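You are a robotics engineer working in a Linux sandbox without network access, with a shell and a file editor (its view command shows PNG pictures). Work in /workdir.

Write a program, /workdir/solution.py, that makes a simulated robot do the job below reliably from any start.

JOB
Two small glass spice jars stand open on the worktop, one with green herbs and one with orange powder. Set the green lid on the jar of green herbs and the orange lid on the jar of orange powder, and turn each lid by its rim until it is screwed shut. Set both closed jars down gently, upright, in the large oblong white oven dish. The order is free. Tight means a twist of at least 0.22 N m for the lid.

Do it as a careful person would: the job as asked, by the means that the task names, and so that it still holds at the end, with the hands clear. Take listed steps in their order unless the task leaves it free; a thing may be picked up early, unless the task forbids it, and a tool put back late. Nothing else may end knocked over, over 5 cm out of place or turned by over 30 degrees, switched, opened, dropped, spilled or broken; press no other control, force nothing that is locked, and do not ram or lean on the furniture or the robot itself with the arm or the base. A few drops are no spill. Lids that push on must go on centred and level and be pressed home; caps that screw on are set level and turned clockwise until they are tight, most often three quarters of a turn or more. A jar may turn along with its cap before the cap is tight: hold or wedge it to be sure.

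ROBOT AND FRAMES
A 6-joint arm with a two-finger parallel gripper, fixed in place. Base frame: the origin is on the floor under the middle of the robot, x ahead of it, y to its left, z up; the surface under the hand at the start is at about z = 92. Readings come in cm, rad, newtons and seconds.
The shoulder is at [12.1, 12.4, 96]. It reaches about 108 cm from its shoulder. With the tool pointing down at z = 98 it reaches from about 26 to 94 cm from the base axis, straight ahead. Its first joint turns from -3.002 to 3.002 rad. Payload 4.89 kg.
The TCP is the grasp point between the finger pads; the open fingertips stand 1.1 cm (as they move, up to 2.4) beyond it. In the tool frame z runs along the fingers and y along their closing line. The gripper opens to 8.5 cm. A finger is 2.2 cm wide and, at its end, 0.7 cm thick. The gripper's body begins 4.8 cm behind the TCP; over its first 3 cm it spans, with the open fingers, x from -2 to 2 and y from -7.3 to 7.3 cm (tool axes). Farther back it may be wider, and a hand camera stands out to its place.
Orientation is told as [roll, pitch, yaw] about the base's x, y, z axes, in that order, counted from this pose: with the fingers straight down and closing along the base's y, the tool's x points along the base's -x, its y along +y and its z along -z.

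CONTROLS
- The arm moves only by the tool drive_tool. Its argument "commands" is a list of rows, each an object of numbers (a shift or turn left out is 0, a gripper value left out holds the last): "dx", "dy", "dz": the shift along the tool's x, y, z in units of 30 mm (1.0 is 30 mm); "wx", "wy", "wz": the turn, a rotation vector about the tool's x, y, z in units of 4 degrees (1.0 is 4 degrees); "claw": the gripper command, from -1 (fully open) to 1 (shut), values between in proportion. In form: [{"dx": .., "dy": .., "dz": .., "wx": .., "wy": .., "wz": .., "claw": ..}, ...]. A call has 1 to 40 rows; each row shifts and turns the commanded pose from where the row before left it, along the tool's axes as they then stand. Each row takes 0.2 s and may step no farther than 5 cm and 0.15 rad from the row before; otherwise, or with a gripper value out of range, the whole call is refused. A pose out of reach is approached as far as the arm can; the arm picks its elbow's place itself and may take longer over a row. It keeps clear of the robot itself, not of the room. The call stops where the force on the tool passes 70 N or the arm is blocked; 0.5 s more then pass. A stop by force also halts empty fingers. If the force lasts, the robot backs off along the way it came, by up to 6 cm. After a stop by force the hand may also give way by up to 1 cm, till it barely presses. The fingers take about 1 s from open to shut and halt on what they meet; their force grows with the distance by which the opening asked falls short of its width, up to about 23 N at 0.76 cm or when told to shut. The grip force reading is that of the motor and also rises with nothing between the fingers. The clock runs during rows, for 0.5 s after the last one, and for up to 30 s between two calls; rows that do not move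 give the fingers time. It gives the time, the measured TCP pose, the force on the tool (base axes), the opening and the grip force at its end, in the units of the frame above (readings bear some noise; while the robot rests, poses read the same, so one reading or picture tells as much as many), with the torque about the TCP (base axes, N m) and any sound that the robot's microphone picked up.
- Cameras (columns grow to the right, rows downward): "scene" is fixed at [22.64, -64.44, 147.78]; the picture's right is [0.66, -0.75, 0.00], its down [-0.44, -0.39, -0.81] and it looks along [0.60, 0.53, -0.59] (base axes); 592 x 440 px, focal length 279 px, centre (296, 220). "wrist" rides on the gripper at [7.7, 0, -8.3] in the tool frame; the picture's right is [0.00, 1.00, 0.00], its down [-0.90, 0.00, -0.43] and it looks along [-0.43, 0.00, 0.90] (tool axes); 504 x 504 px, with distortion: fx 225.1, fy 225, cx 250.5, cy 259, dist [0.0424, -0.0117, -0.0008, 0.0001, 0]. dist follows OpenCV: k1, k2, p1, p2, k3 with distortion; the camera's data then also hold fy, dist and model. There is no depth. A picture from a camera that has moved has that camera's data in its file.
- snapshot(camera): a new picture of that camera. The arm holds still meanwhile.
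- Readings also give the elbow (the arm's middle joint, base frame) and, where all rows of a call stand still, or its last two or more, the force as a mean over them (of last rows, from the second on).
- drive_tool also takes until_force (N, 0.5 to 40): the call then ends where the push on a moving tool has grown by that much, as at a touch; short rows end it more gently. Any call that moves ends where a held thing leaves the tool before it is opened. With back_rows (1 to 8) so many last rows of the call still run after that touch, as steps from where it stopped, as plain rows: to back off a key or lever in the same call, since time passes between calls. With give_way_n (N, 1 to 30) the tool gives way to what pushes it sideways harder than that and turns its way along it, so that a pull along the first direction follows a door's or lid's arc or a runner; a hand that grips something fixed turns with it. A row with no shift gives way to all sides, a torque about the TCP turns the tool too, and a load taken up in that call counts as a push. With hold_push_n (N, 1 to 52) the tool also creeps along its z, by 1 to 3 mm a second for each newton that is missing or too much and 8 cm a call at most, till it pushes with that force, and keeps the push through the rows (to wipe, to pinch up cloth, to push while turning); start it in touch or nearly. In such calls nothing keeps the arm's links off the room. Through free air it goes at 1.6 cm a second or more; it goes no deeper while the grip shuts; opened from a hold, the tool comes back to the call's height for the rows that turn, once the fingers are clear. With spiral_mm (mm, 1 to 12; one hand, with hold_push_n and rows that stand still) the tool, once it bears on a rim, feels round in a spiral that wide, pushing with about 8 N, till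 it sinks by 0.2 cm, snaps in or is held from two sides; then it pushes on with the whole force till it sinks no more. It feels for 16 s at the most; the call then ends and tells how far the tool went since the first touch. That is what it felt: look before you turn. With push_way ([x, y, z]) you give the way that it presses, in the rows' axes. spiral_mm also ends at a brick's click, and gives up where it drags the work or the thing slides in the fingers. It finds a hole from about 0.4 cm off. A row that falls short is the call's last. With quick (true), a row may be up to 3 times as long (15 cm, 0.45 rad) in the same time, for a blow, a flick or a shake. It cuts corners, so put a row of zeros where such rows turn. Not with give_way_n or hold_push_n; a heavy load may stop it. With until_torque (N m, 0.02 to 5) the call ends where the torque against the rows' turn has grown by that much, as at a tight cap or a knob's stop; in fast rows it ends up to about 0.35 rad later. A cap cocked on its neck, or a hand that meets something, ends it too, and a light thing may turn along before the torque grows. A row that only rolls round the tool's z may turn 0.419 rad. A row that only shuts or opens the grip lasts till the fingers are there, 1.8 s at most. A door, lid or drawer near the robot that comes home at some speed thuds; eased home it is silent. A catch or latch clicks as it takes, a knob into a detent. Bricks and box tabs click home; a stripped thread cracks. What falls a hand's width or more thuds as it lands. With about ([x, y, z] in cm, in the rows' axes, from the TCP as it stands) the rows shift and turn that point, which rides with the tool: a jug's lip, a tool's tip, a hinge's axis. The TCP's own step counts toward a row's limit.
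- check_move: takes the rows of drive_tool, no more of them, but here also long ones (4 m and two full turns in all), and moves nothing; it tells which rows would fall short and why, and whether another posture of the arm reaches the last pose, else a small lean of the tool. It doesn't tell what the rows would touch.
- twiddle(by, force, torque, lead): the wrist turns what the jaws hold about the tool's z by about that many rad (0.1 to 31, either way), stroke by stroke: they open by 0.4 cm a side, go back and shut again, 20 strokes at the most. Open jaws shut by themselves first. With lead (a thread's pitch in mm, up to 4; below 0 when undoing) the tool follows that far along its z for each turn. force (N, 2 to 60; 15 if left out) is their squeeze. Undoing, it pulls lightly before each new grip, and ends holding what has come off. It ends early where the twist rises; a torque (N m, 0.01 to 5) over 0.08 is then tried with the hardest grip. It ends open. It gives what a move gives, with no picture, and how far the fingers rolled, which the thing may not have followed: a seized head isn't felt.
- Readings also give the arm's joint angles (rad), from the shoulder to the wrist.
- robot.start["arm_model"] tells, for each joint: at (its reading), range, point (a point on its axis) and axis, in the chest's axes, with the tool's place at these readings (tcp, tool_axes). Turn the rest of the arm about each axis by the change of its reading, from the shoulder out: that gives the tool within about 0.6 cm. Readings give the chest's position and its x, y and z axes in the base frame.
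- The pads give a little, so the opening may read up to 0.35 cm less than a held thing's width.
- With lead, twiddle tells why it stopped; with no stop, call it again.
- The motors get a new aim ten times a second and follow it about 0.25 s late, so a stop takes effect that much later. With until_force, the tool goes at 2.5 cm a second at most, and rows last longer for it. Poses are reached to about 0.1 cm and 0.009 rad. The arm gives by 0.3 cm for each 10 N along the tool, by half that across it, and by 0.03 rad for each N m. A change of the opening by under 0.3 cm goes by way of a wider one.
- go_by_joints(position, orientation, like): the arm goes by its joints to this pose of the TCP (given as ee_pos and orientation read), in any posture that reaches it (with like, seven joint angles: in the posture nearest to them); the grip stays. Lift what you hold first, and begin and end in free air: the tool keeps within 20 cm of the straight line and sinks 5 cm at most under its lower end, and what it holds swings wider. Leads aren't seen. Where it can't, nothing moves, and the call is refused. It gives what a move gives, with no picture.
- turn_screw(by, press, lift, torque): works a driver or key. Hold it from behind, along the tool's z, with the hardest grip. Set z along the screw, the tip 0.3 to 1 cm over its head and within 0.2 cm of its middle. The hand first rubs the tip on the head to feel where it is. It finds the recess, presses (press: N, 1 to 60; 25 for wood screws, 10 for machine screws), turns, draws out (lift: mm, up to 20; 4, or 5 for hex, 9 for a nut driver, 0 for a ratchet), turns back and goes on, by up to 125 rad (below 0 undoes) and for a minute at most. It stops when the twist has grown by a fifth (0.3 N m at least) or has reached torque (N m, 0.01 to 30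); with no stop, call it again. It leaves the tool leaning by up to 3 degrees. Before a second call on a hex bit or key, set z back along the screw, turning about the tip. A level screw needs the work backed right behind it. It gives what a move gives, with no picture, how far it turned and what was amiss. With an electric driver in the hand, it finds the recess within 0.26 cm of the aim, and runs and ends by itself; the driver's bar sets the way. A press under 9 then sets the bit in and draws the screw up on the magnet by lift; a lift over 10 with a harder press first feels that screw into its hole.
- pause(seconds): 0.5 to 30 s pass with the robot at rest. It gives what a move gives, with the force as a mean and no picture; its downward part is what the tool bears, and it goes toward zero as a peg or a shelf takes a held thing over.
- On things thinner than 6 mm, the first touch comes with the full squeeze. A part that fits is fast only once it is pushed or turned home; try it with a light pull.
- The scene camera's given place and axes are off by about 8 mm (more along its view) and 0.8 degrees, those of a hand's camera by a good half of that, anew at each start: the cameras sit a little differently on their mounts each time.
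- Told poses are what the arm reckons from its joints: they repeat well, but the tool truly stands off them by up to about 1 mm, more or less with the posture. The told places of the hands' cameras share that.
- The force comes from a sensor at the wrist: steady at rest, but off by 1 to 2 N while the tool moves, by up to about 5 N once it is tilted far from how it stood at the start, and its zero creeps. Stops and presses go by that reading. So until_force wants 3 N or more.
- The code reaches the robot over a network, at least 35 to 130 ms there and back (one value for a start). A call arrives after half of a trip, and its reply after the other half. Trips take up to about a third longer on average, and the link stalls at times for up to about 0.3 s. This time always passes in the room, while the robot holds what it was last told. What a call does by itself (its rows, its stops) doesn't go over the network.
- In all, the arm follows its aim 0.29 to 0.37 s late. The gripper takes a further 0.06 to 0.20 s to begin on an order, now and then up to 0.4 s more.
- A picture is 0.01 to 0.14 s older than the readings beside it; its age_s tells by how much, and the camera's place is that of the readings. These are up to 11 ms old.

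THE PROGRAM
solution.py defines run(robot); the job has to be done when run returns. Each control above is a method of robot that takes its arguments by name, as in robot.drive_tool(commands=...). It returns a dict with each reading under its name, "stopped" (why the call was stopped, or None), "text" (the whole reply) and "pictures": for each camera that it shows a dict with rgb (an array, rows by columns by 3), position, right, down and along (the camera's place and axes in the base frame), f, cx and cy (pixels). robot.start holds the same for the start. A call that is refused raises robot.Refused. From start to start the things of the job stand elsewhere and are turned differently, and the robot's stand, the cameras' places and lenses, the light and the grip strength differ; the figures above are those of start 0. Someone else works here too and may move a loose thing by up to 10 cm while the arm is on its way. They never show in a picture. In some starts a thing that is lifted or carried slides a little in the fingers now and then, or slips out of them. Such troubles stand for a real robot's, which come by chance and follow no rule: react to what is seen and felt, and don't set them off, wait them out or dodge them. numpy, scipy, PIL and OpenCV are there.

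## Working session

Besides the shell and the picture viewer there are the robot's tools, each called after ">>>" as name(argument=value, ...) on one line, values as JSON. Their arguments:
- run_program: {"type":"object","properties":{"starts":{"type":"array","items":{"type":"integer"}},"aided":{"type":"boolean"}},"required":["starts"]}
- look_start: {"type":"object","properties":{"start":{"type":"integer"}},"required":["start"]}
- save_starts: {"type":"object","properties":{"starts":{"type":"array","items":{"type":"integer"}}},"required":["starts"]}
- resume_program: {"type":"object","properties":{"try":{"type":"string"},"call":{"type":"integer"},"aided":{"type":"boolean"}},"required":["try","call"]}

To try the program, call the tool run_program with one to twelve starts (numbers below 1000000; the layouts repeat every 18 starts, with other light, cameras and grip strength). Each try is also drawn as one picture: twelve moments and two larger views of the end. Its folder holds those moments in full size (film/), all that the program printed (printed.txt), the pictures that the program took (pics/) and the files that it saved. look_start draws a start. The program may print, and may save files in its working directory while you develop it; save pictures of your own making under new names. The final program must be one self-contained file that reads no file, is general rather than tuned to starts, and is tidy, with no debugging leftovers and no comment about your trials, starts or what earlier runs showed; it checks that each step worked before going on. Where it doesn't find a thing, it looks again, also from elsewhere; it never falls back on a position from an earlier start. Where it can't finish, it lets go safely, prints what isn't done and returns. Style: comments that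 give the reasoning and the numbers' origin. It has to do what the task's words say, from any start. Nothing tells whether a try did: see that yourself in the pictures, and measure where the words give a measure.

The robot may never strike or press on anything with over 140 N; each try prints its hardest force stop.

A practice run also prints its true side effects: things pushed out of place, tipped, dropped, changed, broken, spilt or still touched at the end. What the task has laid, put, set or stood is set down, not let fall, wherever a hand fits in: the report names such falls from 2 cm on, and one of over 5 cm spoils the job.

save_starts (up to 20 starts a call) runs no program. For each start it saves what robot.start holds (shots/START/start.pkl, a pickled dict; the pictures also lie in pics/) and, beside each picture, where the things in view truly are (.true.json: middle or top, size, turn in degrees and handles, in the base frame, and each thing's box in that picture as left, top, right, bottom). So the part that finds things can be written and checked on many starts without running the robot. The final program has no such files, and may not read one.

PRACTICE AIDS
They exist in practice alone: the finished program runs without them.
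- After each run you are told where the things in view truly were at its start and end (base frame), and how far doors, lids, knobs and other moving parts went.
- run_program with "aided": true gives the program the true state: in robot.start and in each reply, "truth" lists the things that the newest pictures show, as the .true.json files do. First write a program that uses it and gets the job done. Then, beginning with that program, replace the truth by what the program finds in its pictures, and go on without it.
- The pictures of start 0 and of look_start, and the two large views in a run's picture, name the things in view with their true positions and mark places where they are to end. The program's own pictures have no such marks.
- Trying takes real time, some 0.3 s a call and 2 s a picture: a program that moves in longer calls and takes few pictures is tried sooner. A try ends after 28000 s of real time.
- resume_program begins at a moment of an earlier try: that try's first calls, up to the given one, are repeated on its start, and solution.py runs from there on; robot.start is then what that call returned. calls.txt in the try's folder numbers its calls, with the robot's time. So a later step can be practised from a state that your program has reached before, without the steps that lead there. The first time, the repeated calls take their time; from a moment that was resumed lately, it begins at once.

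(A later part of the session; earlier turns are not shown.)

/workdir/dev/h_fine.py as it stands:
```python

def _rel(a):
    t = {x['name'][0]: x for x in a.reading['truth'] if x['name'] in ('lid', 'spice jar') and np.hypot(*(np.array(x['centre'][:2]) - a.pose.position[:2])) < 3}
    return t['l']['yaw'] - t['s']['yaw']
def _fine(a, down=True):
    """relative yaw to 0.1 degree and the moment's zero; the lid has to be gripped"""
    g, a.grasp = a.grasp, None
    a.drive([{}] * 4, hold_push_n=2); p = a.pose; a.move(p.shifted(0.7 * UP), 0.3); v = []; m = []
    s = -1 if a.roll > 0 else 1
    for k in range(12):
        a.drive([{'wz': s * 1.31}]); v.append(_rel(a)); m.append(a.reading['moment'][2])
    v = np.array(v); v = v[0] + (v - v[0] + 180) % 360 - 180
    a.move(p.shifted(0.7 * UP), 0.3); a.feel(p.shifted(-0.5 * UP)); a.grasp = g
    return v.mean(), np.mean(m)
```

```bash
cd /workdir && sed -n 760,1150p src.py
```

```text
    @property
    def loose(self):
        """The things that have been found and stand or lie about."""
        things = self.jars + [jar.lid for jar in self.jars if not jar.lidded]
        held = self.arm.grasp and self.arm.grasp.thing
        return [thing for thing in things if thing.centre is not None and thing is not held]

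    def ground(self, point):
        return DISH_FLOOR if self.dish and self.dish.covers(point) else TABLE

    # ---- Finding the way -------------------------------------------------------------------

    def obstacles(self, without=()):
        parts = [thing for thing in self.loose + [self.dish] if thing and thing not in without]
        return cKDTree(np.concatenate([self.clutter] + [part.points() for part in parts]))

    def gap(self, pose, obstacles, opening=None):
        """The least distance between the hand at pose and anything else. The pads and what they
        hold are meant to go down to the worktop, so their distance from that doesn't count."""
        centres, radii = self.arm.balls(pose, opening or self.arm.opening)
        over_table = (centres[:, 2] - radii - TABLE)[2:][radii[2:] > 0]
        return min(np.min(obstacles.query(centres)[0] - radii), over_table.min() + 1)

    def travel(self, goal):
        """Up, across and down to goal, no higher than needed: what slips then falls least."""
        start, obstacles = self.arm.pose, self.obstacles()
        lowest = max(start.position[2], goal.position[2])
        for z in lowest + np.arange(25):
            first, last = start.at(z).pulled_in(), goal.at(z).pulled_in()
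            gaps = np.array([self.gap(pose, obstacles)
                             for pose in [first] + first.line_to(last, 1.0, 0.15)])
            # Out of a tight place, and into one, it is enough that the gap widens steadily.
            ramp = 0.1 * np.arange(len(gaps))
            if np.all(gaps >= np.minimum(gaps[0] + ramp, gaps[-1] + ramp[::-1]).clip(max=MARGIN)):
                break
        if z > start.position[2] + 0.3:
            self.arm.move(first)
        if self.arm.grasp and self.dish.covers(goal.position) and z > goal.position[2] + 0.3:
            # A fall into the dish from the height of its rim is deep, so the hand sinks as soon
            # as there is room and goes the rest of the way low.
            way_back = goal.line_to(first.at(goal.position[2]), 0.5, 0.1)
            roomy = list(itertools.takewhile(lambda p: self.gap(p, obstacles) >= MARGIN, way_back))
            if roomy:
                self.arm.move(goal, via=[roomy[-1].at(z).pulled_in(), roomy[-1]])
                return
        self.arm.move(last)
        if goal.position[2] >= CLOSE_HEIGHT - 0.1 and z > goal.position[2] + 0.3:
            self.arm.move(goal)
        elif np.linalg.norm(goal.position - last.position) > 0.3:
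            self.arm.approach(goal)

    def rise(self, z):
        pose = self.arm.pose
        if pose.position[2] < z:
            self.arm.move(pose.at(z).pulled_in())

    def free_spots(self, near, farthest=72):
        """Places with room for the open hand all round, the nearest first. They lie where the
        arm reaches with ease and off the line on which the dish would be loaded."""
        spots = self.room[np.all(np.round(self.room[:, :2]) % 3 == 0, 1)]     # one in 3 by 3 cm
        away = level_distance(spots, SHOULDER)
        spots = spots[(away > 45) & (away < farthest) & ~self.dish.covers(spots)]
        room = cKDTree(self.obstacles().data[:, :2]).query(spots[:, :2])[0]
        # Each cm that is missing from 9 cm of room counts like 10 cm more of the way.
        return spots[np.argsort(level_distance(spots, near) + 10 * np.maximum(9 - room, 0))[:16]]

    # ---- Looking ---------------------------------------------------------------------------

    def snapshot(self):
        view = View(self.robot.snapshot(camera='wrist')['pictures']['wrist'], self.mount)
        if len(self.room):
            view.balance(self.room[~self.dish.covers(self.room, 4)])
        pose = self.arm.pose
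        self.camera_offset = pose.axes.T @ (view.camera()[0] - pose.position)
        if self.arm.grasp:
            self.gauge(view)
            view.hide(self.arm.grasp.thing.points())
        return view

    def look(self):
        """A new view, with all that has been moved since the last one put right. The dish is
        searched for only if much of its rim should show, and never with something in hand."""
        view, pose = self.snapshot(), self.arm.pose
        for thing in self.loose:
            patch = grid(thing.spot, 1.0, 0.5)
            if (view.sample(view.clear, grid(thing.spot, 3, 1)).min() > 0.99
                    and view.sample(view.mask(thing.tint), patch).mean() < 0.1):
                spot = vote([view], thing.tint, thing.spot, 14, [thing.spot[2]])
                if spot is not None:
                    thing.centre = thing.centre + spot - thing.spot
        contrast, count = rim_contrast([view], self.dish)
        if contrast < 0.45 and count > 30 and not self.arm.grasp:
            self.search_dish()
            self.travel(pose)
        return view

    def gauge(self, view):
        """Measure how a held lid, or the lid of a held jar, sits in the fingers."""
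        grasp, pose = self.arm.grasp, self.arm.pose
        thing = grasp.thing
        if not grasp.firm or (isinstance(thing, Jar) and not thing.lidded):
            return
        # One view tells depth poorly, so the height is kept unless the outline's size speaks
        # against that, as it does from a slide of 0.3 cm on. A slide is most likely straight down.
        slide = np.array([UP, 0.05 * pose.axes[:, 1]])
        for leeway, tolerance in ((LEVEL_WAYS, 0.9), (slide, 1.2), (ANY_WAY, 1.2)):
            spot, _, misfit = fit_lid([view], thing.tint, thing.spot, thing.axis, leeway)
            if misfit < tolerance:
                grasp.offset = grasp.offset + pose.axes.T @ (spot - thing.spot)
                thing.centre = grasp.centre(pose)
                return

    def visit(self, stations):
        """Views from these survey stations."""
        views = []
        for distance, angle, twist in stations:
            place = at_height(SHOULDER + distance * heading(angle), SURVEY_HEIGHT)
            self.travel(Pose(place, angle + twist))
            views.append(self.snapshot())
        return views

    def survey(self):
        """Correct the camera's mount, find all the things and map what else stands about."""
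        self.arm.open(FULL_OPENING)
        views = self.visit(SURVEY)
        calibrate(views, self.mount)
        things = self.jars + [jar.lid for jar in self.jars]
        for more in ([], WIDER_SURVEY):
            views += self.visit(more)
            bare, _ = bare_worktop(views)
            for view in views:
                view.balance(CELLS[bare])
            self.dish = self.dish or find_dish(views)
            for thing in things:
                level = TABLE + thing.height / 2
                spot = vote(views, thing.tint, MAP_MIDDLE, MAP_REACH, [level + thing.mark])
                if spot is not None:
                    thing.centre = at_height(spot, level)
            if self.dish and len(self.loose) == len(things):
                break
        if self.dish is None:
            raise Stuck('the oven dish was not found')
        for view, part in itertools.product(views, self.loose + [self.dish]):
            view.hide(part.points())
        self.clutter, self.room = clutter_and_room(*bare_worktop(views))
        # From one height alone a shift of the camera is hard to tell from a tilt.
        close = self.look_round(self.free_spots(self.arm.pose.position)[0], CLOSE_HEIGHT)
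        calibrate(views[:len(SURVEY)] + close, self.mount)

    def look_round(self, point, z=SEARCH_HEIGHT):
        """Three views of a place from above. Rolling the wrist alone moves the camera by 13 cm,
        enough to tell heights."""
        views, rolls = [], [-2.1, 0.0, 2.1]
        for roll in rolls if self.arm.roll < 0 else rolls[::-1]:
            self.travel(Pose(at_height(point, z), yaw_for_roll(point, roll)).pulled_in())
            views.append(self.snapshot())
        return views

    def search_dish(self):
        """Find the dish anew, from views that show it whole: a part of its rim fits anywhere
        along that side."""
        dish = (find_dish(self.look_round(self.dish.centre))
                or find_dish(self.visit(SURVEY + WIDER_SURVEY)))
        if dish is None:
            raise Stuck('the oven dish was not found')
        self.dish = dish

    def search(self, thing):
        """Find a thing that isn't where it was, and how it stands or lies: first near its last
        place, then all over the worktop."""
        if thing.centre is not None and self.locate(self.look_round(thing.centre), thing):
            return
        views = self.visit(SURVEY + WIDER_SURVEY)
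        spot = vote(views, thing.tint, MAP_MIDDLE, MAP_REACH, TABLE + np.arange(1, 11, 1.5))
        if spot is not None:
            thing.centre = spot
        if spot is None or not self.locate(self.look_round(spot), thing):
            raise Stuck(f'the {thing.name} was not found')

    def locate(self, views, thing):
        """Take a thing's place, height and axis from several views; False if they don't show it."""
        levels = TABLE + np.arange(0.8, 12, 0.8)
        spot = vote(views, thing.tint, thing.centre, 24, levels)
        if spot is None:
            return False
        axis = UP
        if isinstance(thing, Lid):
            guesses = [UP, *heading(np.radians([0, 45, 90, 135]))]
            spot, axis, _ = min((fit_lid(views, thing.tint, spot, guess, ANY_WAY, 0.3)
                                 for guess in guesses), key=lambda fit: fit[2])
            axis = UP if abs(axis[2]) > 0.7 else unit(at_height(axis, 0))
            thing.top_known &= not thing.fallen or spot[2] > TABLE + SEATED - 1
        elif thing.lidded:
            spot, _, _ = fit_lid(views, thing.tint, spot, UP, ANY_WAY, 0.5)
            rise = (spot[2] - self.ground(spot) - JAR_RADIUS) / (CLOSED - JAR_RADIUS)
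            if rise < 0.85:
                body = vote(views, thing.contents, spot, 9, levels)
                if body is None:
                    return False
                rise = rise if rise > 0.15 else 0.0     # its top may rest on the dish's rim
                axis = unit(at_height(spot - body, 0)) * np.sqrt(1 - rise ** 2) + rise * UP
                spot, _, _ = fit_lid(views, thing.tint, spot, axis, ANY_WAY)
        elif spot[2] - self.ground(spot) < 4:
            if vote(views, thing.lid.tint, spot, 7, levels) is None:
                raise Stuck(f'the open {thing.name} has fallen over')
            thing.count_lid(True)       # a seated lid stays on in a fall
            return self.locate(views, thing)
        thing.axis, thing.fallen = axis, False
        thing.centre = spot - thing.mark * axis
        resting = self.ground(thing.centre) + thing.half_extent
        if thing.centre[2] < resting + (1.0 if isinstance(thing, Lid) else 3.0):
            thing.centre = at_height(thing.centre, resting)
        return True

    def vantage(self, point, yaw):
        """A pose, with about this yaw, that has the camera straight above point."""
        poses = [Pose(at_height(point, CLOSE_HEIGHT), y) for y in [yaw, *all_yaws(point)]]
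        poses = [pose.shifted(-at_height(pose.axes @ self.camera_offset, 0)) for pose in poses]
        return min((pose for pose in poses if pose.reachable(np.inf)), key=lambda pose:
                   abs(pose.yaw - yaw) + 5 * max(pose.posture()[0] - SPAN, 0)).pulled_in()

    def pinpoint(self, view, thing):
        """Where one view shows the thing's spot, and whether its outline could be fitted."""
        spot = vote([view], thing.tint, thing.spot, 13, [thing.spot[2]])
        if spot is None:
            return None, False
        if isinstance(thing, Jar) and not thing.lidded:
            bore = fit_bore(view, thing.tint, spot)
            return (spot, False) if bore is None else (bore, True)
        fitted, _, misfit = fit_lid([view], thing.tint, spot, thing.axis, LEVEL_WAYS)
        return (fitted, True) if misfit < 1.5 else (spot, False)

    def find(self, thing, yaw):
        """Measure a thing's place from straight above, where its height doesn't matter."""
        for _ in range(5):
            aim = thing.spot
            self.travel(self.vantage(aim, yaw))
            spot, fitted = self.pinpoint(self.look(), thing)
            if spot is None:
                self.search(thing)
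                continue
            thing.centre = thing.centre + spot - thing.spot
            if level_distance(spot, aim) < (1.0 if fitted else 0.35):
                return
        raise Setback(f'the {thing.name} could not be made out')

    # ---- Picking and putting ---------------------------------------------------------------

    def grasp_pose(self, thing, yaw, lean):
        """The pads' lowest corner stays 0.2 cm above what the thing rests on. A jar is held over
        its middle, low enough for a slide to be harmless."""
        drop = (TIP - PINCH) * np.cos(lean) + PAD_HALF * abs(np.sin(lean)) + 0.2
        # A lid on its edge is held where the pads will clear the worktop once it lies flat.
        along = 0.6 if isinstance(thing, Jar) else drop - LID_HEIGHT / 2
        pinch = thing.centre + along * thing.axis
        pinch[2] = max(pinch[2], thing.centre[2] - thing.half_extent + drop)
        pose = Pose(pinch, yaw, lean)
        return pose.shifted(-PINCH * pose.axes[:, 2])

    @staticmethod
    def above(pose, thing):
        """pose, raised till the fingertips are 1.2 cm over the thing."""
        lowest = TIP * np.cos(pose.lean) + PAD_HALF * abs(np.sin(pose.lean))
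        return pose.at(thing.centre[2] + thing.half_extent + lowest + 1.2)

    def plan_grasp(self, thing):
        """The roomiest grasp in reach. An upright thing is taken from straight above where that
        can be done. Any other is taken with a lean that leaves room to lean as far the other
        way, which turns it by a quarter."""
        yaws = all_yaws(thing.centre)
        if np.sin(thing.tilt) > 0.2:     # the closing line has to cross its axis
            along = np.arctan2(thing.axis[1], thing.axis[0]) + np.pi * np.arange(-2, 3)
            yaws = along[(along > yaws.min() - 0.5) & (along < yaws.max() + 0.5)]
        obstacles, options = self.obstacles([thing]), []
        for yaw in yaws:
            pitch = np.arctan2(thing.axis @ heading(yaw), thing.axis[2])
            wanted = np.array([pitch / 2] if abs(pitch) < 2 else [-np.pi / 4, np.pi / 4])
            for lean in [*wanted, *np.radians([0, -15, 15, -30, 30])]:
                pose = self.grasp_pose(thing, yaw, lean)
                if pose.reachable() and self.above(pose, thing).reachable():
                    gap = self.gap(pose, obstacles, 2 * thing.radius + SPARE)
                    miss = np.min(np.abs(wanted - lean))
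                    options.append((-min(gap, 2.5) + 3 * max(0.3 - gap, 0) + 2 * (miss > 0.01)
                                    + miss + 0.08 * abs(yaw - self.arm.pose.yaw), pose))
        if not options:
            raise Stuck(f'the {thing.name} is out of reach')
        return min(options, key=lambda option: option[0])[1]

    def pick(self, thing):
        """Lift a thing a little; True if a jar's weight came along."""
        self.arm.open(2 * thing.radius + SPARE)
        for _ in range(3):
            self.find(thing, self.plan_grasp(thing).yaw)
            pose, found = self.plan_grasp(thing), thing.spot
            self.travel(self.above(pose, thing))
            if thing.tilt > 0.3:    # from here a lying jar may hide its own lid
                break
            # A last look: it may have been moved meanwhile. Seen askew, the contents of an open
            # jar seem up to 2 cm off.
            spot, fitted = self.pinpoint(self.look(), thing)
            if spot is not None and level_distance(spot, found) < (0.7 if fitted else 2.2):
                break
        else:
            raise Setback(f'the {thing.name} does not stay where it was seen')
        self.arm.approach(pose)
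        empty = self.arm.weigh(pose)
        self.arm.grip(thing.radius)
        held = self.arm.pose
        pitch = np.arctan2(thing.axis @ heading(pose.yaw), thing.axis[2])
        offset = held.axes.T @ (thing.centre - held.position) * [1, 0, 1]   # the pads centre it
        self.arm.grasp = Grasp(thing, offset, wrap(pitch - pose.lean))
        heavy = self.arm.bears_jar(pose.shifted(MARGIN * UP), empty, isinstance(thing, Jar))
        if isinstance(thing, Jar) and not heavy:    # it has stayed on its foot
            self.arm.mistrust()
        return heavy

    def plan_put(self, spots):
        """A pose that rests the held thing on one of the spots, the earlier the better, and as
        near to upright as the tool's lean allows."""
        grasp, obstacles, options = self.arm.grasp, self.obstacles(), []
        pitch = next(p for p in (0, np.pi / 2, -np.pi / 2, np.pi)
                     if abs(wrap(p - grasp.tilt)) <= MAX_LEAN)
        thing = grasp.thing
        level = thing.radius if abs(np.sin(pitch)) > 0.5 else thing.height / 2
        for rank, spot in enumerate(spots):
            blocked = sum(max(6 - level_distance(spot, place), 0) for place in self.blocked)
            for yaw in all_yaws(spot):
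                pose = grasp.pose(at_height(spot, self.ground(spot) + level), yaw, pitch)
                # What isn't upright yet needs room for the leaning hand that will turn it.
                poses = [pose, replace(pose, lean=np.sign(pitch) * np.pi / 4)] if pitch else [pose]
                if all(p.reachable() and p.at(CLOSE_HEIGHT).reachable() for p in poses):
                    gap = min(self.gap(p, obstacles, 2 * thing.radius + SPARE) for p in poses)
                    options.append((-min(gap, 2.5) + 3 * max(0.3 - gap, 0) + 0.1 * rank + blocked
                                    + 0.2 * abs(yaw - self.arm.pose.yaw), pose))
        if not options:
            raise Setback(f'there is no place in reach for the {thing.name}')
        return min(options, key=lambda option: option[0])[1]

    def put(self, spots):
        """Set the held thing down on one of the spots, and take the hand off it."""
        thing, pose = self.arm.grasp.thing, self.plan_put(spots)
        try:
            self.travel(pose.shifted(HOVER * UP))
        except Setback:
            if self.arm.grasp:
                self.blocked.append(pose.position)
            raise
        self.lower(pose.shifted(-(1.0 + DEEP_SLIDE) * UP))
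        if isinstance(thing, Jar) and self.round_lid(thing):    # it has slid down that far
            self.loosen(thing)
        self.arm.open(2 * thing.radius + SPARE)
        thing.settle()
        thing.centre = at_height(thing.centre, self.ground(thing.centre) + thing.half_extent)
        self.arm.move(self.above(replace(pose, position=self.arm.pose.position), thing), 1.5)

    def lower(self, lowest):
        """Lower what is held till it rests. A second touch at the same height shows that the
        first was no jolt of the sensor."""
        touches = [np.inf]
        while len(touches) < 5 and (len(touches) < 3 or touches[-2] - touches[-1] > 0.15):
            if not self.arm.feel(lowest):
                raise Setback(f'the {self.arm.grasp.thing.name} found nothing to stand on')
            touches.append(self.arm.pose.position[2])

    def fetch(self, thing):
        """Bring a thing to a free place well within reach."""
        self.pick(thing)
        self.put(self.free_spots(thing.centre, 72 if thing.tilt < 0.3 else 64))

    def feel_for_top(self, lid):
        """Tell which side of a flat lid is up: shut fingers sink into one that lies open."""
        self.find(lid, self.arm.pose.yaw)
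        pose = self.plan_grasp(lid)
        pose = pose.shifted(at_height(lid.centre - pose.position - TIP * pose.axes[:, 2], 0))
        self.arm.open(0.0)
        self.travel(self.above(pose, lid))
        covered = self.arm.feel(self.above(pose, lid).shifted(-(1.2 + LID_HEIGHT / 2) * UP))
        self.arm.move(self.above(pose, lid))
        lid.axis, lid.top_known = UP if covered else -UP, True

    def set_upright(self, thing):
        """Turn a thing that has fallen back on its foot, a quarter turn at a time."""
        for _ in range(6):
            if thing.fallen or thing.centre is None:
                self.search(thing)
            if isinstance(thing, Lid) and not thing.top_known and np.sin(thing.tilt) < 0.3:
                self.feel_for_top(thing)
            if thing.tilt < 0.3:
                return
            self.fetch(thing)
```

```bash
cd /workdir && sed -n 1150,1500p src.py
```

```text
            self.fetch(thing)
        raise Setback(f'the {thing.name} could not be set upright')

    # ---- Closing a jar ---------------------------------------------------------------------

    def lid_pose(self, point, yaw, level=CLOSED):
        """The upright hand round the lid of a jar at point, with the fingertips 0.3 cm short of
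        the lid's lower edge and so well clear of the jar's shoulder."""
        return Pose(at_height(point, self.ground(point) + level - LID_HEIGHT / 2 + 0.3 + TIP), yaw)

    def sunk(self, jar):
        """How far the hand is below its proper place round the jar's lid."""
        return self.lid_pose(jar.centre, 0, jar.lid_level).position[2] - self.arm.pose.position[2]

    def round_lid(self, jar):
        """Whether the jar's lid is between the fingers."""
        return (jar.lidded and level_distance(jar.centre, self.arm.pose.position) < 1.5
                and -1 < self.sunk(jar) < 2)

    def workable(self, point, jar):
        """Whether the hand can press and turn all round over a jar that stands at point."""
        obstacles = self.obstacles([jar, jar.lid])
        poses = [self.lid_pose(point, yaw) for yaw in all_yaws(point)[::2]]
        return poses[0].reachable(WORK_SPAN) and all(
            self.gap(pose, obstacles, REGRIP_OPENING) > 0.5 for pose in poses)

    def seat(self, jar):
        """Set the held lid on the jar. If it stops on the glass rim, it is lifted and tried a
        little to the side, since pushing it across would tip the jar. A lid that sits right
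        catches, so that a light pull lifts the jar."""
        for tries in (HOPS[:7], HOPS[:7], HOPS, HOPS):
            yaw = yaw_for_roll(jar.centre, WOUND_BACK)
            self.find(jar, yaw)
            if not self.workable(jar.centre, jar):
                raise Setback(f'the {jar.name} has been moved to where it cannot be closed')
            seated = at_height(jar.centre, self.ground(jar.centre) + SEATED)
            hover = self.arm.grasp.pose(seated + 3.0 * UP, yaw)
            self.travel(hover)
            lid_alone = self.arm.weigh(hover)
            for hop in tries:
                over = self.arm.grasp.pose(seated + hop + 1.7 * UP, yaw)
                self.arm.move(over, 0.5)
                touched = self.arm.feel(over.shifted(-2.6 * UP))
                off_rim = jar.lid.centre[2] - seated[2] - RIM_STEP
                # The height alone would mislead if the lid has slid in the fingers.
                dropped_on = touched and off_rim < -RIM_STEP / 2
                if self.arm.bears_jar(self.arm.pose.shifted(0.6 * UP), lid_alone, dropped_on):
                    jar.turned = 0.0
                    return
                if not touched or abs(off_rim) > 0.2:   # it has slid, and is gauged anew
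                    self.arm.slid(off_rim if touched else 0.0)
                    break
            self.rise(CLOSE_HEIGHT)
        jar.lid.top_known = False
        raise Setback(f'the {jar.lid.name} does not go on')

    def grip_lid(self, jar, yaw):
        """Take the lid on its jar by the rim, be the hand round it already or elsewhere."""
        if self.round_lid(jar):
            self.loosen(jar)
            pose = self.lid_pose(jar.centre, yaw, jar.lid_level)
            self.arm.move(pose)
        else:
            self.arm.open(2 * LID_RADIUS + SPARE)
            self.find(jar, yaw)
            if jar.tilt > 0.3:
                raise Setback(f'the {jar.name} has fallen over')
            pose = self.lid_pose(jar.centre, yaw, jar.lid_level)
            self.travel(self.above(pose, jar))
            self.arm.approach(pose)
        self.arm.grip(LID_RADIUS)
        if self.arm.opening > 2 * LID_RADIUS + 0.1:     # it leans; once lifted, the pads right it
            self.arm.move(pose.shifted(0.8 * UP), 0.3)
            self.arm.feel(pose.shifted(-1.0 * UP))

    def loosen(self, jar):
        """Open the fingers round the lid on a jar. A lid whose top edge lies at the middle of the
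        pads may cling to one of them and drag the jar over, so the pads are first slid past
        there under a lighter grip. Any push is eased, lest the jar be flicked away."""
        if abs(self.arm.opening - 2 * LID_RADIUS) < 0.2 and CLING[0] < self.sunk(jar) < CLING[1]:
            self.arm.open(self.arm.opening - 0.4)       # this leaves about half of the force
            for _ in range(5):
                if self.sunk(jar) < CLING[1]:
                    self.arm.drive([{}] * 4, hold_push_n=min(1.4 * self.arm.squeeze + 7, MAX_PUSH))
        if self.arm.reading['ft_force'][2] > TOUCH:
            self.arm.drive([{}] * 4, hold_push_n=2)
        self.arm.open(max(self.arm.opening, REGRIP_OPENING))

    def press_and_turn(self, jar, push, degrees, rows, torque=None, shove=np.zeros(3)):
        """Push on the gripped lid, with a level shift of shove, and turn it clockwise by degrees
        a row. True if it took this torque, which ends the turn."""
        dx, dy, _ = (self.arm.pose.axes.T @ shove / 3 / 4).tolist()
        self.arm.drive([{'dx': dx, 'dy': dy}] * 4, hold_push_n=push)
        # The stop counts from the twist that the stroke before has left.
        left = np.clip(self.arm.twist, 0, 0.08)
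        stop = {'until_torque': float(torque - left)} if torque else {}
        took = self.arm.drive([{'wz': degrees / 4}] * rows, hold_push_n=push, **stop)
        jar.centre = at_height(self.arm.pose.position, jar.centre[2])
        return took

    def run_down(self, jar):
        """Turn the seated lid till it bites. A push of 20 N holds the jar against 0.14 N m."""
        for _ in range(3):
            self.grip_lid(jar, yaw_for_roll(jar.centre, WOUND_BACK))
            roll = self.arm.roll
            rows = int(np.degrees(ROLL_LIMIT - roll) / 14)
            bites = self.press_and_turn(jar, 20, 14, rows, 0.12)
            jar.turned += self.arm.roll - roll
            if bites and jar.turned > np.pi:    # a stop within half a turn is only a jolt
                jar.closed = True
                return
        raise Setback(f'the {jar.lid.name} does not screw down')

    def stroke(self, jar, inward, share, degrees, rows, torque=None):
        """A stroke on the closed lid, under a push of this share of the grip force. The pads
        creep down the lid meanwhile, and are set back before they come to rest on the glass.
        A braced jar is shoved inward first, till the dish has given way as far as it may.
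        True if the lid took the proving torque, as the stroke went or at its end."""
        start = jar.centre
        if self.sunk(jar) > 0.35 or self.arm.roll + np.radians(degrees * rows) > ROLL_LIMIT:
            self.grip_lid(jar, yaw_for_roll(jar.centre, -1.8))
        took = self.press_and_turn(jar, min(share * self.arm.squeeze, MAX_PUSH), degrees, rows,
                                   torque, SHOVE * inward * (jar.shoved < DISH_SHIFT))
        jar.shoved += (jar.centre - start) @ inward
        return (took or self.arm.twist > PROOF) and self.sunk(jar) < 1.0

    def tighten(self, jar, strokes, inward=np.zeros(3)):
        """Work the gripped lid with these strokes, and prove it with a slow one."""
        for stroke in strokes:
            jar.tight |= self.stroke(jar, inward, *stroke)
        jar.tight |= any(self.stroke(jar, inward, *PROVING_STROKE, PROOF) for _ in range(3))

    def last_strokes(self):
        """Each round of strokes gains a little more, so a weak grip makes up to three."""
        return BRACED_STROKES * int(np.clip(np.ceil((STRONG_GRIP - self.arm.squeeze) / 4), 1, 3))

    def brace_spots(self, jar):
        """Places beside the dish's long sides, the best first. Near the middle of a side the
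        dish resists most and doesn't turn."""
        options = []
        for u, side in itertools.product((0, -2, 2, -4, 4, -7, 7), (-1, 1)):
            spot = self.dish.world([u, side * (DISH_HALF[1] + JAR_RADIUS + 1.5)], TABLE)
            if level_distance(self.room, spot).min() < 1.5 and self.workable(spot, jar):
                room = self.obstacles([jar, self.dish]).query(spot + UP)[0]
                options.append((abs(u) + 0.1 * level_distance(spot, jar.centre)
                                + 5 * max(6 - room, 0), spot))
        return [spot for _, spot in sorted(options, key=lambda option: option[0])]

    def nudge(self, jar, shift):
        """Move a closed jar by its lid, just over the worktop; True if it met something."""
        self.grip_lid(jar, yaw_for_roll(jar.centre, WOUND_BACK))
        lifted = self.arm.pose.shifted(0.3 * UP)
        self.arm.move(lifted, 0.3)
        touched = self.arm.feel(lifted.shifted(shift))
        self.arm.feel(self.arm.pose.shifted(-1.0 * UP))
        jar.centre = at_height(self.arm.pose.position, jar.centre[2])
        return touched

    def brace(self, jar):
        """Tighten with the jar pressed against the outside of the dish's rim. The dish slides at
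        about 7 N, and the friction of that much adds some 0.05 N m to what holds the jar."""
        self.carry_to_dish(jar, lambda: self.brace_spots(jar))
        inward = -np.sign(self.dish.local(jar.centre)[1]) * heading(self.dish.angle + np.pi / 2)
        if not self.nudge(jar, 3 * inward):
            raise Setback('the dish is not where it was seen')
        self.tighten(jar, self.last_strokes(), inward)
        self.nudge(jar, -inward)    # rubbing on the rim, it could not be weighed when it is lifted

    def cap(self, jar):
        """Bring the jar to where it can be closed, and set its lid on it."""
        lid = jar.lid
        self.set_upright(lid)
        on_top = lid.centre[2] > jar.centre[2]      # it may sit right there, or askew
        if not on_top and not self.workable(jar.centre, jar):
            self.fetch(jar)
        if not self.pick(lid) or not on_top:
            if on_top or abs(self.arm.grasp.tilt) > 0.1:    # it isn't square in the fingers
                self.put(self.free_spots(lid.centre))
                self.pick(lid)
            self.seat(jar)
        self.lower(self.arm.pose.shifted(-3.0 * UP))
        jar.centre = at_height(lid.centre, jar.centre[2])
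        jar.count_lid(True)
        self.loosen(jar)

    # ---- Into the dish ---------------------------------------------------------------------

    def stowed(self, jar):
        return (jar.placed and not jar.fallen and jar.tilt < 0.3
                and self.dish.covers(jar.centre, -JAR_RADIUS))

    def dish_spots(self):
        """Places on the dish's floor, well off its walls; 10 cm apart leaves room for the hand.
        The end away from the other jar comes first, so that neither is lifted over the other."""
        places = np.array([(5, 0), (-5, 0), (8, 0), (-8, 0), (0, 0),
                           *itertools.product((-8, -4, 0, 4, 8), (-3.5, 3.5))])
        other = sum(self.dish.local(jar.centre)[0] for jar in self.jars if jar in self.loose)
        return self.dish.world(-places if other > 0 else places, DISH_FLOOR)

    def before_rim(self, goal):
        """The last free pose on the way to goal that has the held jar beside the dish, and high
        enough to pass the rim."""
        goal = goal.shifted((DISH_RIM + HOVER - self.ground(goal.position)) * UP)
        start, obstacles = self.arm.pose.at(goal.position[2]), self.obstacles()
        return next((pose for pose in start.line_to(goal, 1.0, 0.15)[::-1]
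                     if not self.dish.covers(pose.position, JAR_RADIUS + 1)
                     and self.gap(pose, obstacles) >= MARGIN / 2), start).pulled_in()

    def carry_to_dish(self, jar, spots):
        """Put the jar on one of spots(), which go with the dish, wherever that is by then."""
        self.pick(jar)
        for _ in range(0 if self.dish.covers(jar.centre) else 2):
            self.travel(self.before_rim(self.plan_put(spots())))
            # A dish that is 8 cm off along the side in view still scores 0.6.
            if rim_contrast([self.look()], self.dish)[0] > 0.6:
                break
            self.put(self.free_spots(jar.centre))
            self.search_dish()
            self.pick(jar)
        self.put(spots())

    # ---- All together ----------------------------------------------------------------------

    def free_hand(self):
        """Set down what is still held, get clear and open."""
        if self.arm.grasp:
            thing = self.arm.grasp.thing
            self.rise(self.arm.pose.position[2] + MARGIN)
            self.put(self.free_spots(thing.centre))
        if self.arm.opening < 0.1:      # opened here, they might sweep over what they have missed
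            self.rise(CLOSE_HEIGHT)
        for jar in filter(self.round_lid, self.jars):
            self.loosen(jar)
        self.arm.open(max(self.arm.opening, 2 * JAR_RADIUS + SPARE))
        self.rise(CLOSE_HEIGHT)

    def take_stock(self, jar):
        """See afresh how a jar and its lid stand or lie. A lid that isn't screwed down yet may
        be on the jar or off it."""
        if not jar.closed:
            if jar.lidded:
                jar.count_lid(False)
            self.search(jar.lid)
            if jar.lid.centre[2] > TABLE + SEATED - 2:      # then the jar stands under it
                jar.centre = at_height(jar.lid.centre, self.ground(jar.lid.centre) + JAR_HEIGHT / 2)
                jar.axis, jar.fallen = UP, False
                return
        self.search(jar)

    def advance(self, jar):
        """Do what is left to do for this jar."""
        jar.placed = False
        self.set_upright(jar)
        if not jar.lidded:
            self.cap(jar)
        if not jar.closed:
            self.run_down(jar)
            self.tighten(jar, BRISK_STROKES)
            jar.tightened = jar.tight and self.arm.squeeze > STRONG_GRIP
            self.free_hand()
        if not jar.tightened:
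            if self.brace_spots(jar):
                self.brace(jar)
            else:
                self.grip_lid(jar, yaw_for_roll(jar.centre, WOUND_BACK))
                self.tighten(jar, self.last_strokes())
            jar.tightened = True
            self.free_hand()
            self.search_dish()      # it gives way a little to a braced jar
        self.carry_to_dish(jar, self.dish_spots)
        jar.placed = True

    def attend(self, jar):
        """Work on a jar till it is in the dish; False if that can't be done."""
        for attempt in range(10):
            try:
                self.free_hand()
                if attempt:
                    self.take_stock(jar)
                self.advance(jar)
                return True
            except Setback as setback:
                print(f'Trying again: {setback}.')
            except Stuck as reason:
                print(f'Giving up on the {jar.name}: {reason}.')
                break
        return False

    def inspect(self, jars):
        """See afresh where the dish is and how the jars stand."""
        self.arm.open(FULL_OPENING)
        views = self.look_round(self.dish.centre)
        self.dish = find_dish(views) or self.dish
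        for jar in jars:
            jar.fallen = not self.locate(views, jar)

    def do(self):
        self.survey()
        # The nearer jar goes first, which clears the way to the other.
        jars = sorted(self.jars, key=lambda jar: np.inf if jar.centre is None
                      else level_distance(jar.centre, SHOULDER))
        for _ in range(3):
            jars = [jar for jar in jars if self.stowed(jar) or self.attend(jar)]
            self.free_hand()
            self.inspect(jars)
            if all(self.stowed(jar) for jar in jars):
                break

    def retire(self):
        """Leave the hand empty, open and well above everything. What finds no free place is
        let go on whatever bears it."""
        for last_resort in (False, False, True, True):
            try:
                if last_resort and self.arm.grasp:
                    self.lower(self.arm.pose.at(TABLE))
                    self.arm.open(FULL_OPENING)
                self.free_hand()
                self.rise(SEARCH_HEIGHT)
                return
            except Setback as setback:
                print(f'While clearing the hand: {setback}.')

    def report(self):
        for jar in self.jars:
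            missing = [step for step, done in (
                ('its lid is not screwed on', jar.closed),
                (f'its lid was not felt to take {TIGHT} N m', jar.tight),
                ('it does not stand in the dish', self.dish and self.stowed(jar))) if not done]
            print(f"The {jar.name} is {'NOT DONE: ' + '; '.join(missing) if missing else 'done'}.")


def run(robot):
    job = Job(robot)
    try:
        job.do()
    except (Setback, Stuck) as trouble:
        print(f'Stopping: {trouble}.')
    job.retire()
    job.report()
```

```bash
cd /workdir && cat dev/wrap.py && cat dev/mk.sh && cat dev/sstat.py && cat dev/exp.py && ls dev && ls runs | tail -20
```

```text
# ======== development wrapper (not part of the program) ========
import builtins as _b, pickle as _pk, functools as _ft, traceback as _tb
np.set_printoptions(precision=2, suppress=True, linewidth=200)
_S = dict(depth=0, n=0, truth=[], calls=0)
def _log(*a):
    with open('log.txt', 'a') as f: _b.print(' ' * _S['depth'], *a, file=f)
def print(*a):
    _log('PRINT', *a); _b.print(*a)
def _fmt(x):
    if isinstance(x, np.ndarray) and x.ndim == 2: return f'a{len(x)}'
    if isinstance(x, Thing): return f"<{x.name} {x.centre} ax{x.axis}>"
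    if isinstance(x, Pose): return f"P({x.position} y{x.yaw:.2f} l{x.lean:.2f})"
    if isinstance(x, Dish): return f"Dish({x.centre[:2]} {np.degrees(x.angle):.1f})"
    if isinstance(x, View): return f"V{getattr(x,'no','')}"
    if isinstance(x, (list, tuple)): return '[' + ','.join(_fmt(y) for y in x[:3]) + ']'
    if isinstance(x, np.ndarray) and x.size > 6: return f'arr{x.shape}'
    if isinstance(x, float): return f'{x:.2f}'
    return str(x)
def _trace(f, method, pre=True):
    @_ft.wraps(f)
    def g(*a, **k):
        args = ' '.join(_fmt(x) for x in a[method:])
        if pre: _log('>', f.__name__, args)
        _S['depth'] += 1
        try: r = f(*a, **k)
        finally: _S['depth'] -= 1
        if not pre: _log('=', f.__name__, args, '->', _fmt(r))
        elif r is not None: _log('<', f.__name__, _fmt(r))
        return r
    return g
for _n in 'survey take_stock search find pick put fetch feel_for_top set_upright seat grip_lid run_down tighten brace cap carry_to_dish inspect locate'.split():
    setattr(Job, _n, _trace(getattr(Job, _n), 1))
Arm.weigh = _trace(Arm.weigh, 2, False); Arm.bears_jar = _trace(Arm.bears_jar, 2, False)
for _n in 'plan_grasp plan_put pinpoint'.split():
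    setattr(Job, _n, _trace(getattr(Job, _n), 1, False))
fit_lid = _trace(fit_lid, 0, False); find_dish = _trace(find_dish, 0, False)
_snap = Job.snapshot
def _snapshot(self):
    v = _snap(self); v.no = _S['n']
    _pk.dump(dict(mount=self.mount, room=self.room, dish=self.dish and (self.dish.centre, self.dish.angle)), open('state.pkl', 'wb'))
    if self.dish and rim_contrast([v], self.dish)[1] > 20: _log('  rim', np.round(rim_contrast([v], self.dish), 2))
    return v
Job.snapshot = _snapshot
class _Robot:
    def __init__(s, r): s.r = r; s.start = r.start; s.Refused = r.Refused; s.last = r.start
    def snapshot(s, **k):
        r = s.r.snapshot(**k); _S['n'] += 1; _S['calls'] += 1
        _pk.dump(dict(r, pose=(s.last['ee_pos'], s.last['orientation'])), open(f"snap_{_S['n']}.pkl", 'wb')); _log(f"#{_S['calls']} snap", _S['n']); return r
    def drive_tool(s, commands, **k):
        commands, k = _hook(s, commands, k)
        l = s.last = s.r.drive_tool(commands=commands, **k); _S['calls'] += 1
        if 'hook_after' in globals(): l = s.last = hook_after(s, l)
        ex = [x[:90] for x in l['text'].split('\n') if x.startswith(('heard', 'out of'))]
        tr = [(t['name'][0], *t['centre'], t.get('yaw'), t.get('tilt')) for t in l.get('truth', []) if t['name'] in ('lid', 'spice jar') and np.hypot(*(np.array(t['centre'][:2]) - l['ee_pos'][:2])) < 3]
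        _log(f"#{_S['calls']}", len(commands), *(f'{a[:7]}={b:.2f}' for a, b in k.items()), 't', l['time'], *l['ee_pos'], 'o', *l['orientation'], 'F', *l['ft_force'], 'M', *l['moment'], 'op', l['opening'], l['finger_force'], 'j6', l['joint angles'][-1], (l['stopped'] or '').replace('stopped in row ', 'STOP').replace('the ', '')[:22], *ex, *(' '.join(map(str, t)) for t in tr))
        return l
def _hook(s, commands, k): return commands, k
_run = run
def run(robot):
    try: _run(_Robot(robot))
    except Exception:
        _log(_tb.format_exc()); raise
# lid angle bookkeeping (aided only)
def _ang(job, jar):
    t = {x['name'][0]: x for x in job.arm.reading.get('truth', []) if x['name'] in ('lid', 'spice jar') and np.hypot(*(np.array(x['centre'][:2]) - job.arm.pose.position[:2])) < 3}
    return t['l']['yaw'] - t['s']['yaw'] if len(t) == 2 else None
_rl, _tg = Job.cap, Job.tighten
def _release(self, jar):
    r = _rl(self, jar); jar._ref = _ang(self, jar); return r
def _tighten(self, jar, *a):
    r = _tg(self, jar, *a); x = _ang(self, jar)
    if x is not None and getattr(jar, '_ref', None) is not None: print(f"[{jar.contents[0]} {(jar._ref - x) % 360:.0f} {jar.tight} G{self.arm.reading['finger_force']:.0f}]")
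    return r
Job.cap, Job.tighten = _release, _tighten

# the job's state is saved whenever the hand is freed, for offline study and for resuming
_fh = Job.free_hand
def _free_hand(self):
    d = {k: v for k, v in self.__dict__.items() if k not in ('robot', 'arm') and not callable(v)}
    def plain(t): return {k: v for k, v in t.__dict__.items() if k != 'lid'}
    d['jars'] = [(plain(j), plain(j.lid)) for j in self.jars]; d['dish'] = self.dish and (self.dish.centre, self.dish.angle)
    d['grasp'] = self.arm.grasp and (self.arm.grasp.thing.name, self.arm.grasp.offset, self.arm.grasp.tilt)
    d['reading'] = {k: v for k, v in self.arm.reading.items() if k != 'pictures'}
    _pk.dump(d, open(f"job_{_S['calls']}.pkl", 'wb')); _log('STATE', _S['calls'])
    return _fh(self)
Job.free_hand = _free_hand
def _restore(robot, d):
    job = Job(robot)
    for k in ('mount', 'camera_offset', 'clutter', 'room', 'blocked'): setattr(job, k, d[k])
    job.dish = Dish(*d['dish'])
    for j, (a, b) in zip(job.jars, d['jars']): j.__dict__.update(a); j.lid.__dict__.update(b)
    if d['grasp']:
        t = next(t for j in job.jars for t in (j, j.lid) if t.name == d['grasp'][0]); job.arm.grasp = Grasp(t, *d['grasp'][1:])
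    return job
#!/bin/sh
cd /workdir; cat src.py dev/wrap.py "$@" > solution.py; python3 -c "import solution"
import re,glob,sys,collections,numpy as np
pat=re.compile(r'#(\d+) (\d+) hold_pu=(\S+) (until_t=\S+ )?t \S+ (\S+) (\S+) (\S+) o .* F (\S+) (\S+) (\S+) M (\S+) (\S+) (\S+) op (\S+) (\S+) j6 (\S+).* s (\S+) (\S+) \S+ (\S+) (\d+) l \S+ \S+ \S+ (\S+)')
S=collections.defaultdict(list); ends=[]
for f in sorted(glob.glob('runs/0*/log.txt')):
    if f[5:8]<sys.argv[1]: continue
    seq=[]; braced=False; pre=None
    for l in open(f):
        if '> brace' in l: braced=True
        m=pat.search(l)
        if m and float(m[3])>10:
            r=dict(n=int(m[2]),P=float(m[3]),z=float(m[7]),F=np.hypot(float(m[8]),float(m[9])),Fz=float(m[10]),M=float(m[13]),G=float(m[15]),xy=np.array([float(m[17]),float(m[18])]),rel=(float(m[19])-float(m[21]))%360,stop='STOP' in l,ut=bool(m[4]))
            if r['n']==4: pre=r
            elif pre: r['pre']=pre; seq.append(r)
        k=re.search(r'PRINT \[(\w) (\d+) (\w+) G(\d+)',l)
        if k:
            if seq:
                off=int(k[2])-seq[-1]['rel']; G=int(k[4])
                if braced: ends.append((G,int(k[2]),k[3],f[5:-8]))
                for r in seq:
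                    a0=(r['pre']['rel']+off)%360; a1=(r['rel']+off)%360
                    if G<27 and a0>252: S[braced,r['n'],round(r['P']/G*10)/10 if r['n']==2 else 0].append((a1-a0,np.linalg.norm(r['xy']-r['pre']['xy']),r['M'],r['F'],r['Fz']/G,r['z'],r['stop'],r['stop'] and r['z']>102.2))
            seq=[]; braced=False
print('braced rows share | n gain shift M Flat Fz/G z stop good')
for k in sorted(S): print(k,len(S[k]),np.mean(S[k],0).round(2))
print(sorted(e[:3] for e in ends))
"""python3 dev/exp.py job.pkl file-with-def-exp(job) -> solution.py running only that experiment"""
import sys, base64, zlib, subprocess
blob = base64.b64encode(zlib.compress(open(sys.argv[1], 'rb').read())).decode()
open('dev/h_res.py', 'w').write(f'''
def _run(robot):
    import base64, zlib
    job = _restore(robot, _pk.loads(zlib.decompress(base64.b64decode("{blob}"))))
    Job.tighten = _tg
    exp(job, job.arm, *job.jars)
''')
subprocess.run(['sh', 'dev/mk.sh', 'dev/h_fine.py', 'dev/h_res.py'] + sys.argv[2:])
base.py
bw
clut.py
clut2.py
cross.py
data.py
e1.py
e2.py
e3.py
e3h.py
e4.py
exp.py
h_cal.py
h_dish.py
h_drop.py
h_fine.py
h_move.py
h_res.py
h_slide.py
h_weigh.py
lg.py
m_scene_0.png
m_scene_1.png
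m_scene_2.png
m_wrist_0.png
m_wrist_1.png
m_wrist_2.png
mk.sh
mont.py
mount0.pkl
mount14.pkl
mount4.pkl
mount5.pkl
mount7.pkl
mount9.pkl
moved.py
moved2.py
o.png
ov.py
p.py
pk2m.py
pu.sh
pv.sh
pw.sh
px.sh
py.sh
pz.sh
res.py
seat2.py
seat3.py
seatstat.py
slides.py
src_v1.py
src_v2.py
src_v3.py
src_v4.py
src_v5.py
src_v6.py
sstat.py
stick.py
stick2.py
strokes.py
t1.py
t2.py
t3.py
t4.py
t5.py
v0.py
v1.py
v2.py
v3.py
v4.py
v5.py
v6.py
v7.py
v8.py
wrap.py
x1.py
x10.py
x11.py
x2.py
x3.py
x4.py
x5.py
x6.py
x7.py
x8.py
x9.py
070_start115
070_start116
070_start117
071_start200
071_start201
071_start202
071_start203
071_start204
071_start205
071_start206
071_start207
071_start208
071_start209
071_start210
071_start211
072_start200
072_start207
072_start210
073_start200
074_start200
```

```bash
cd /workdir && grep -n "stroke\|press_and_turn\|brace\|nudge" runs/072_start200/log.txt | cut -c1-220 | head -120
```

```text
162: > brace <jar of orange powder [57.2 -5.9 97.2] ax[0. 0. 1.]>
163:  > carry_to_dish <jar of orange powder [57.2 -5.9 97.2] ax[0. 0. 1.]> <function Job.brace.<locals>.<lambda> at 0x7f26df99bc40>
553: > brace <jar of green herbs [ 84.71 -17.1   97.2 ] ax[0. 0. 1.]>
554:  > carry_to_dish <jar of green herbs [ 84.71 -17.1   97.2 ] ax[0. 0. 1.]> <function Job.brace.<locals>.<lambda> at 0x7f26f557fc40>
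```

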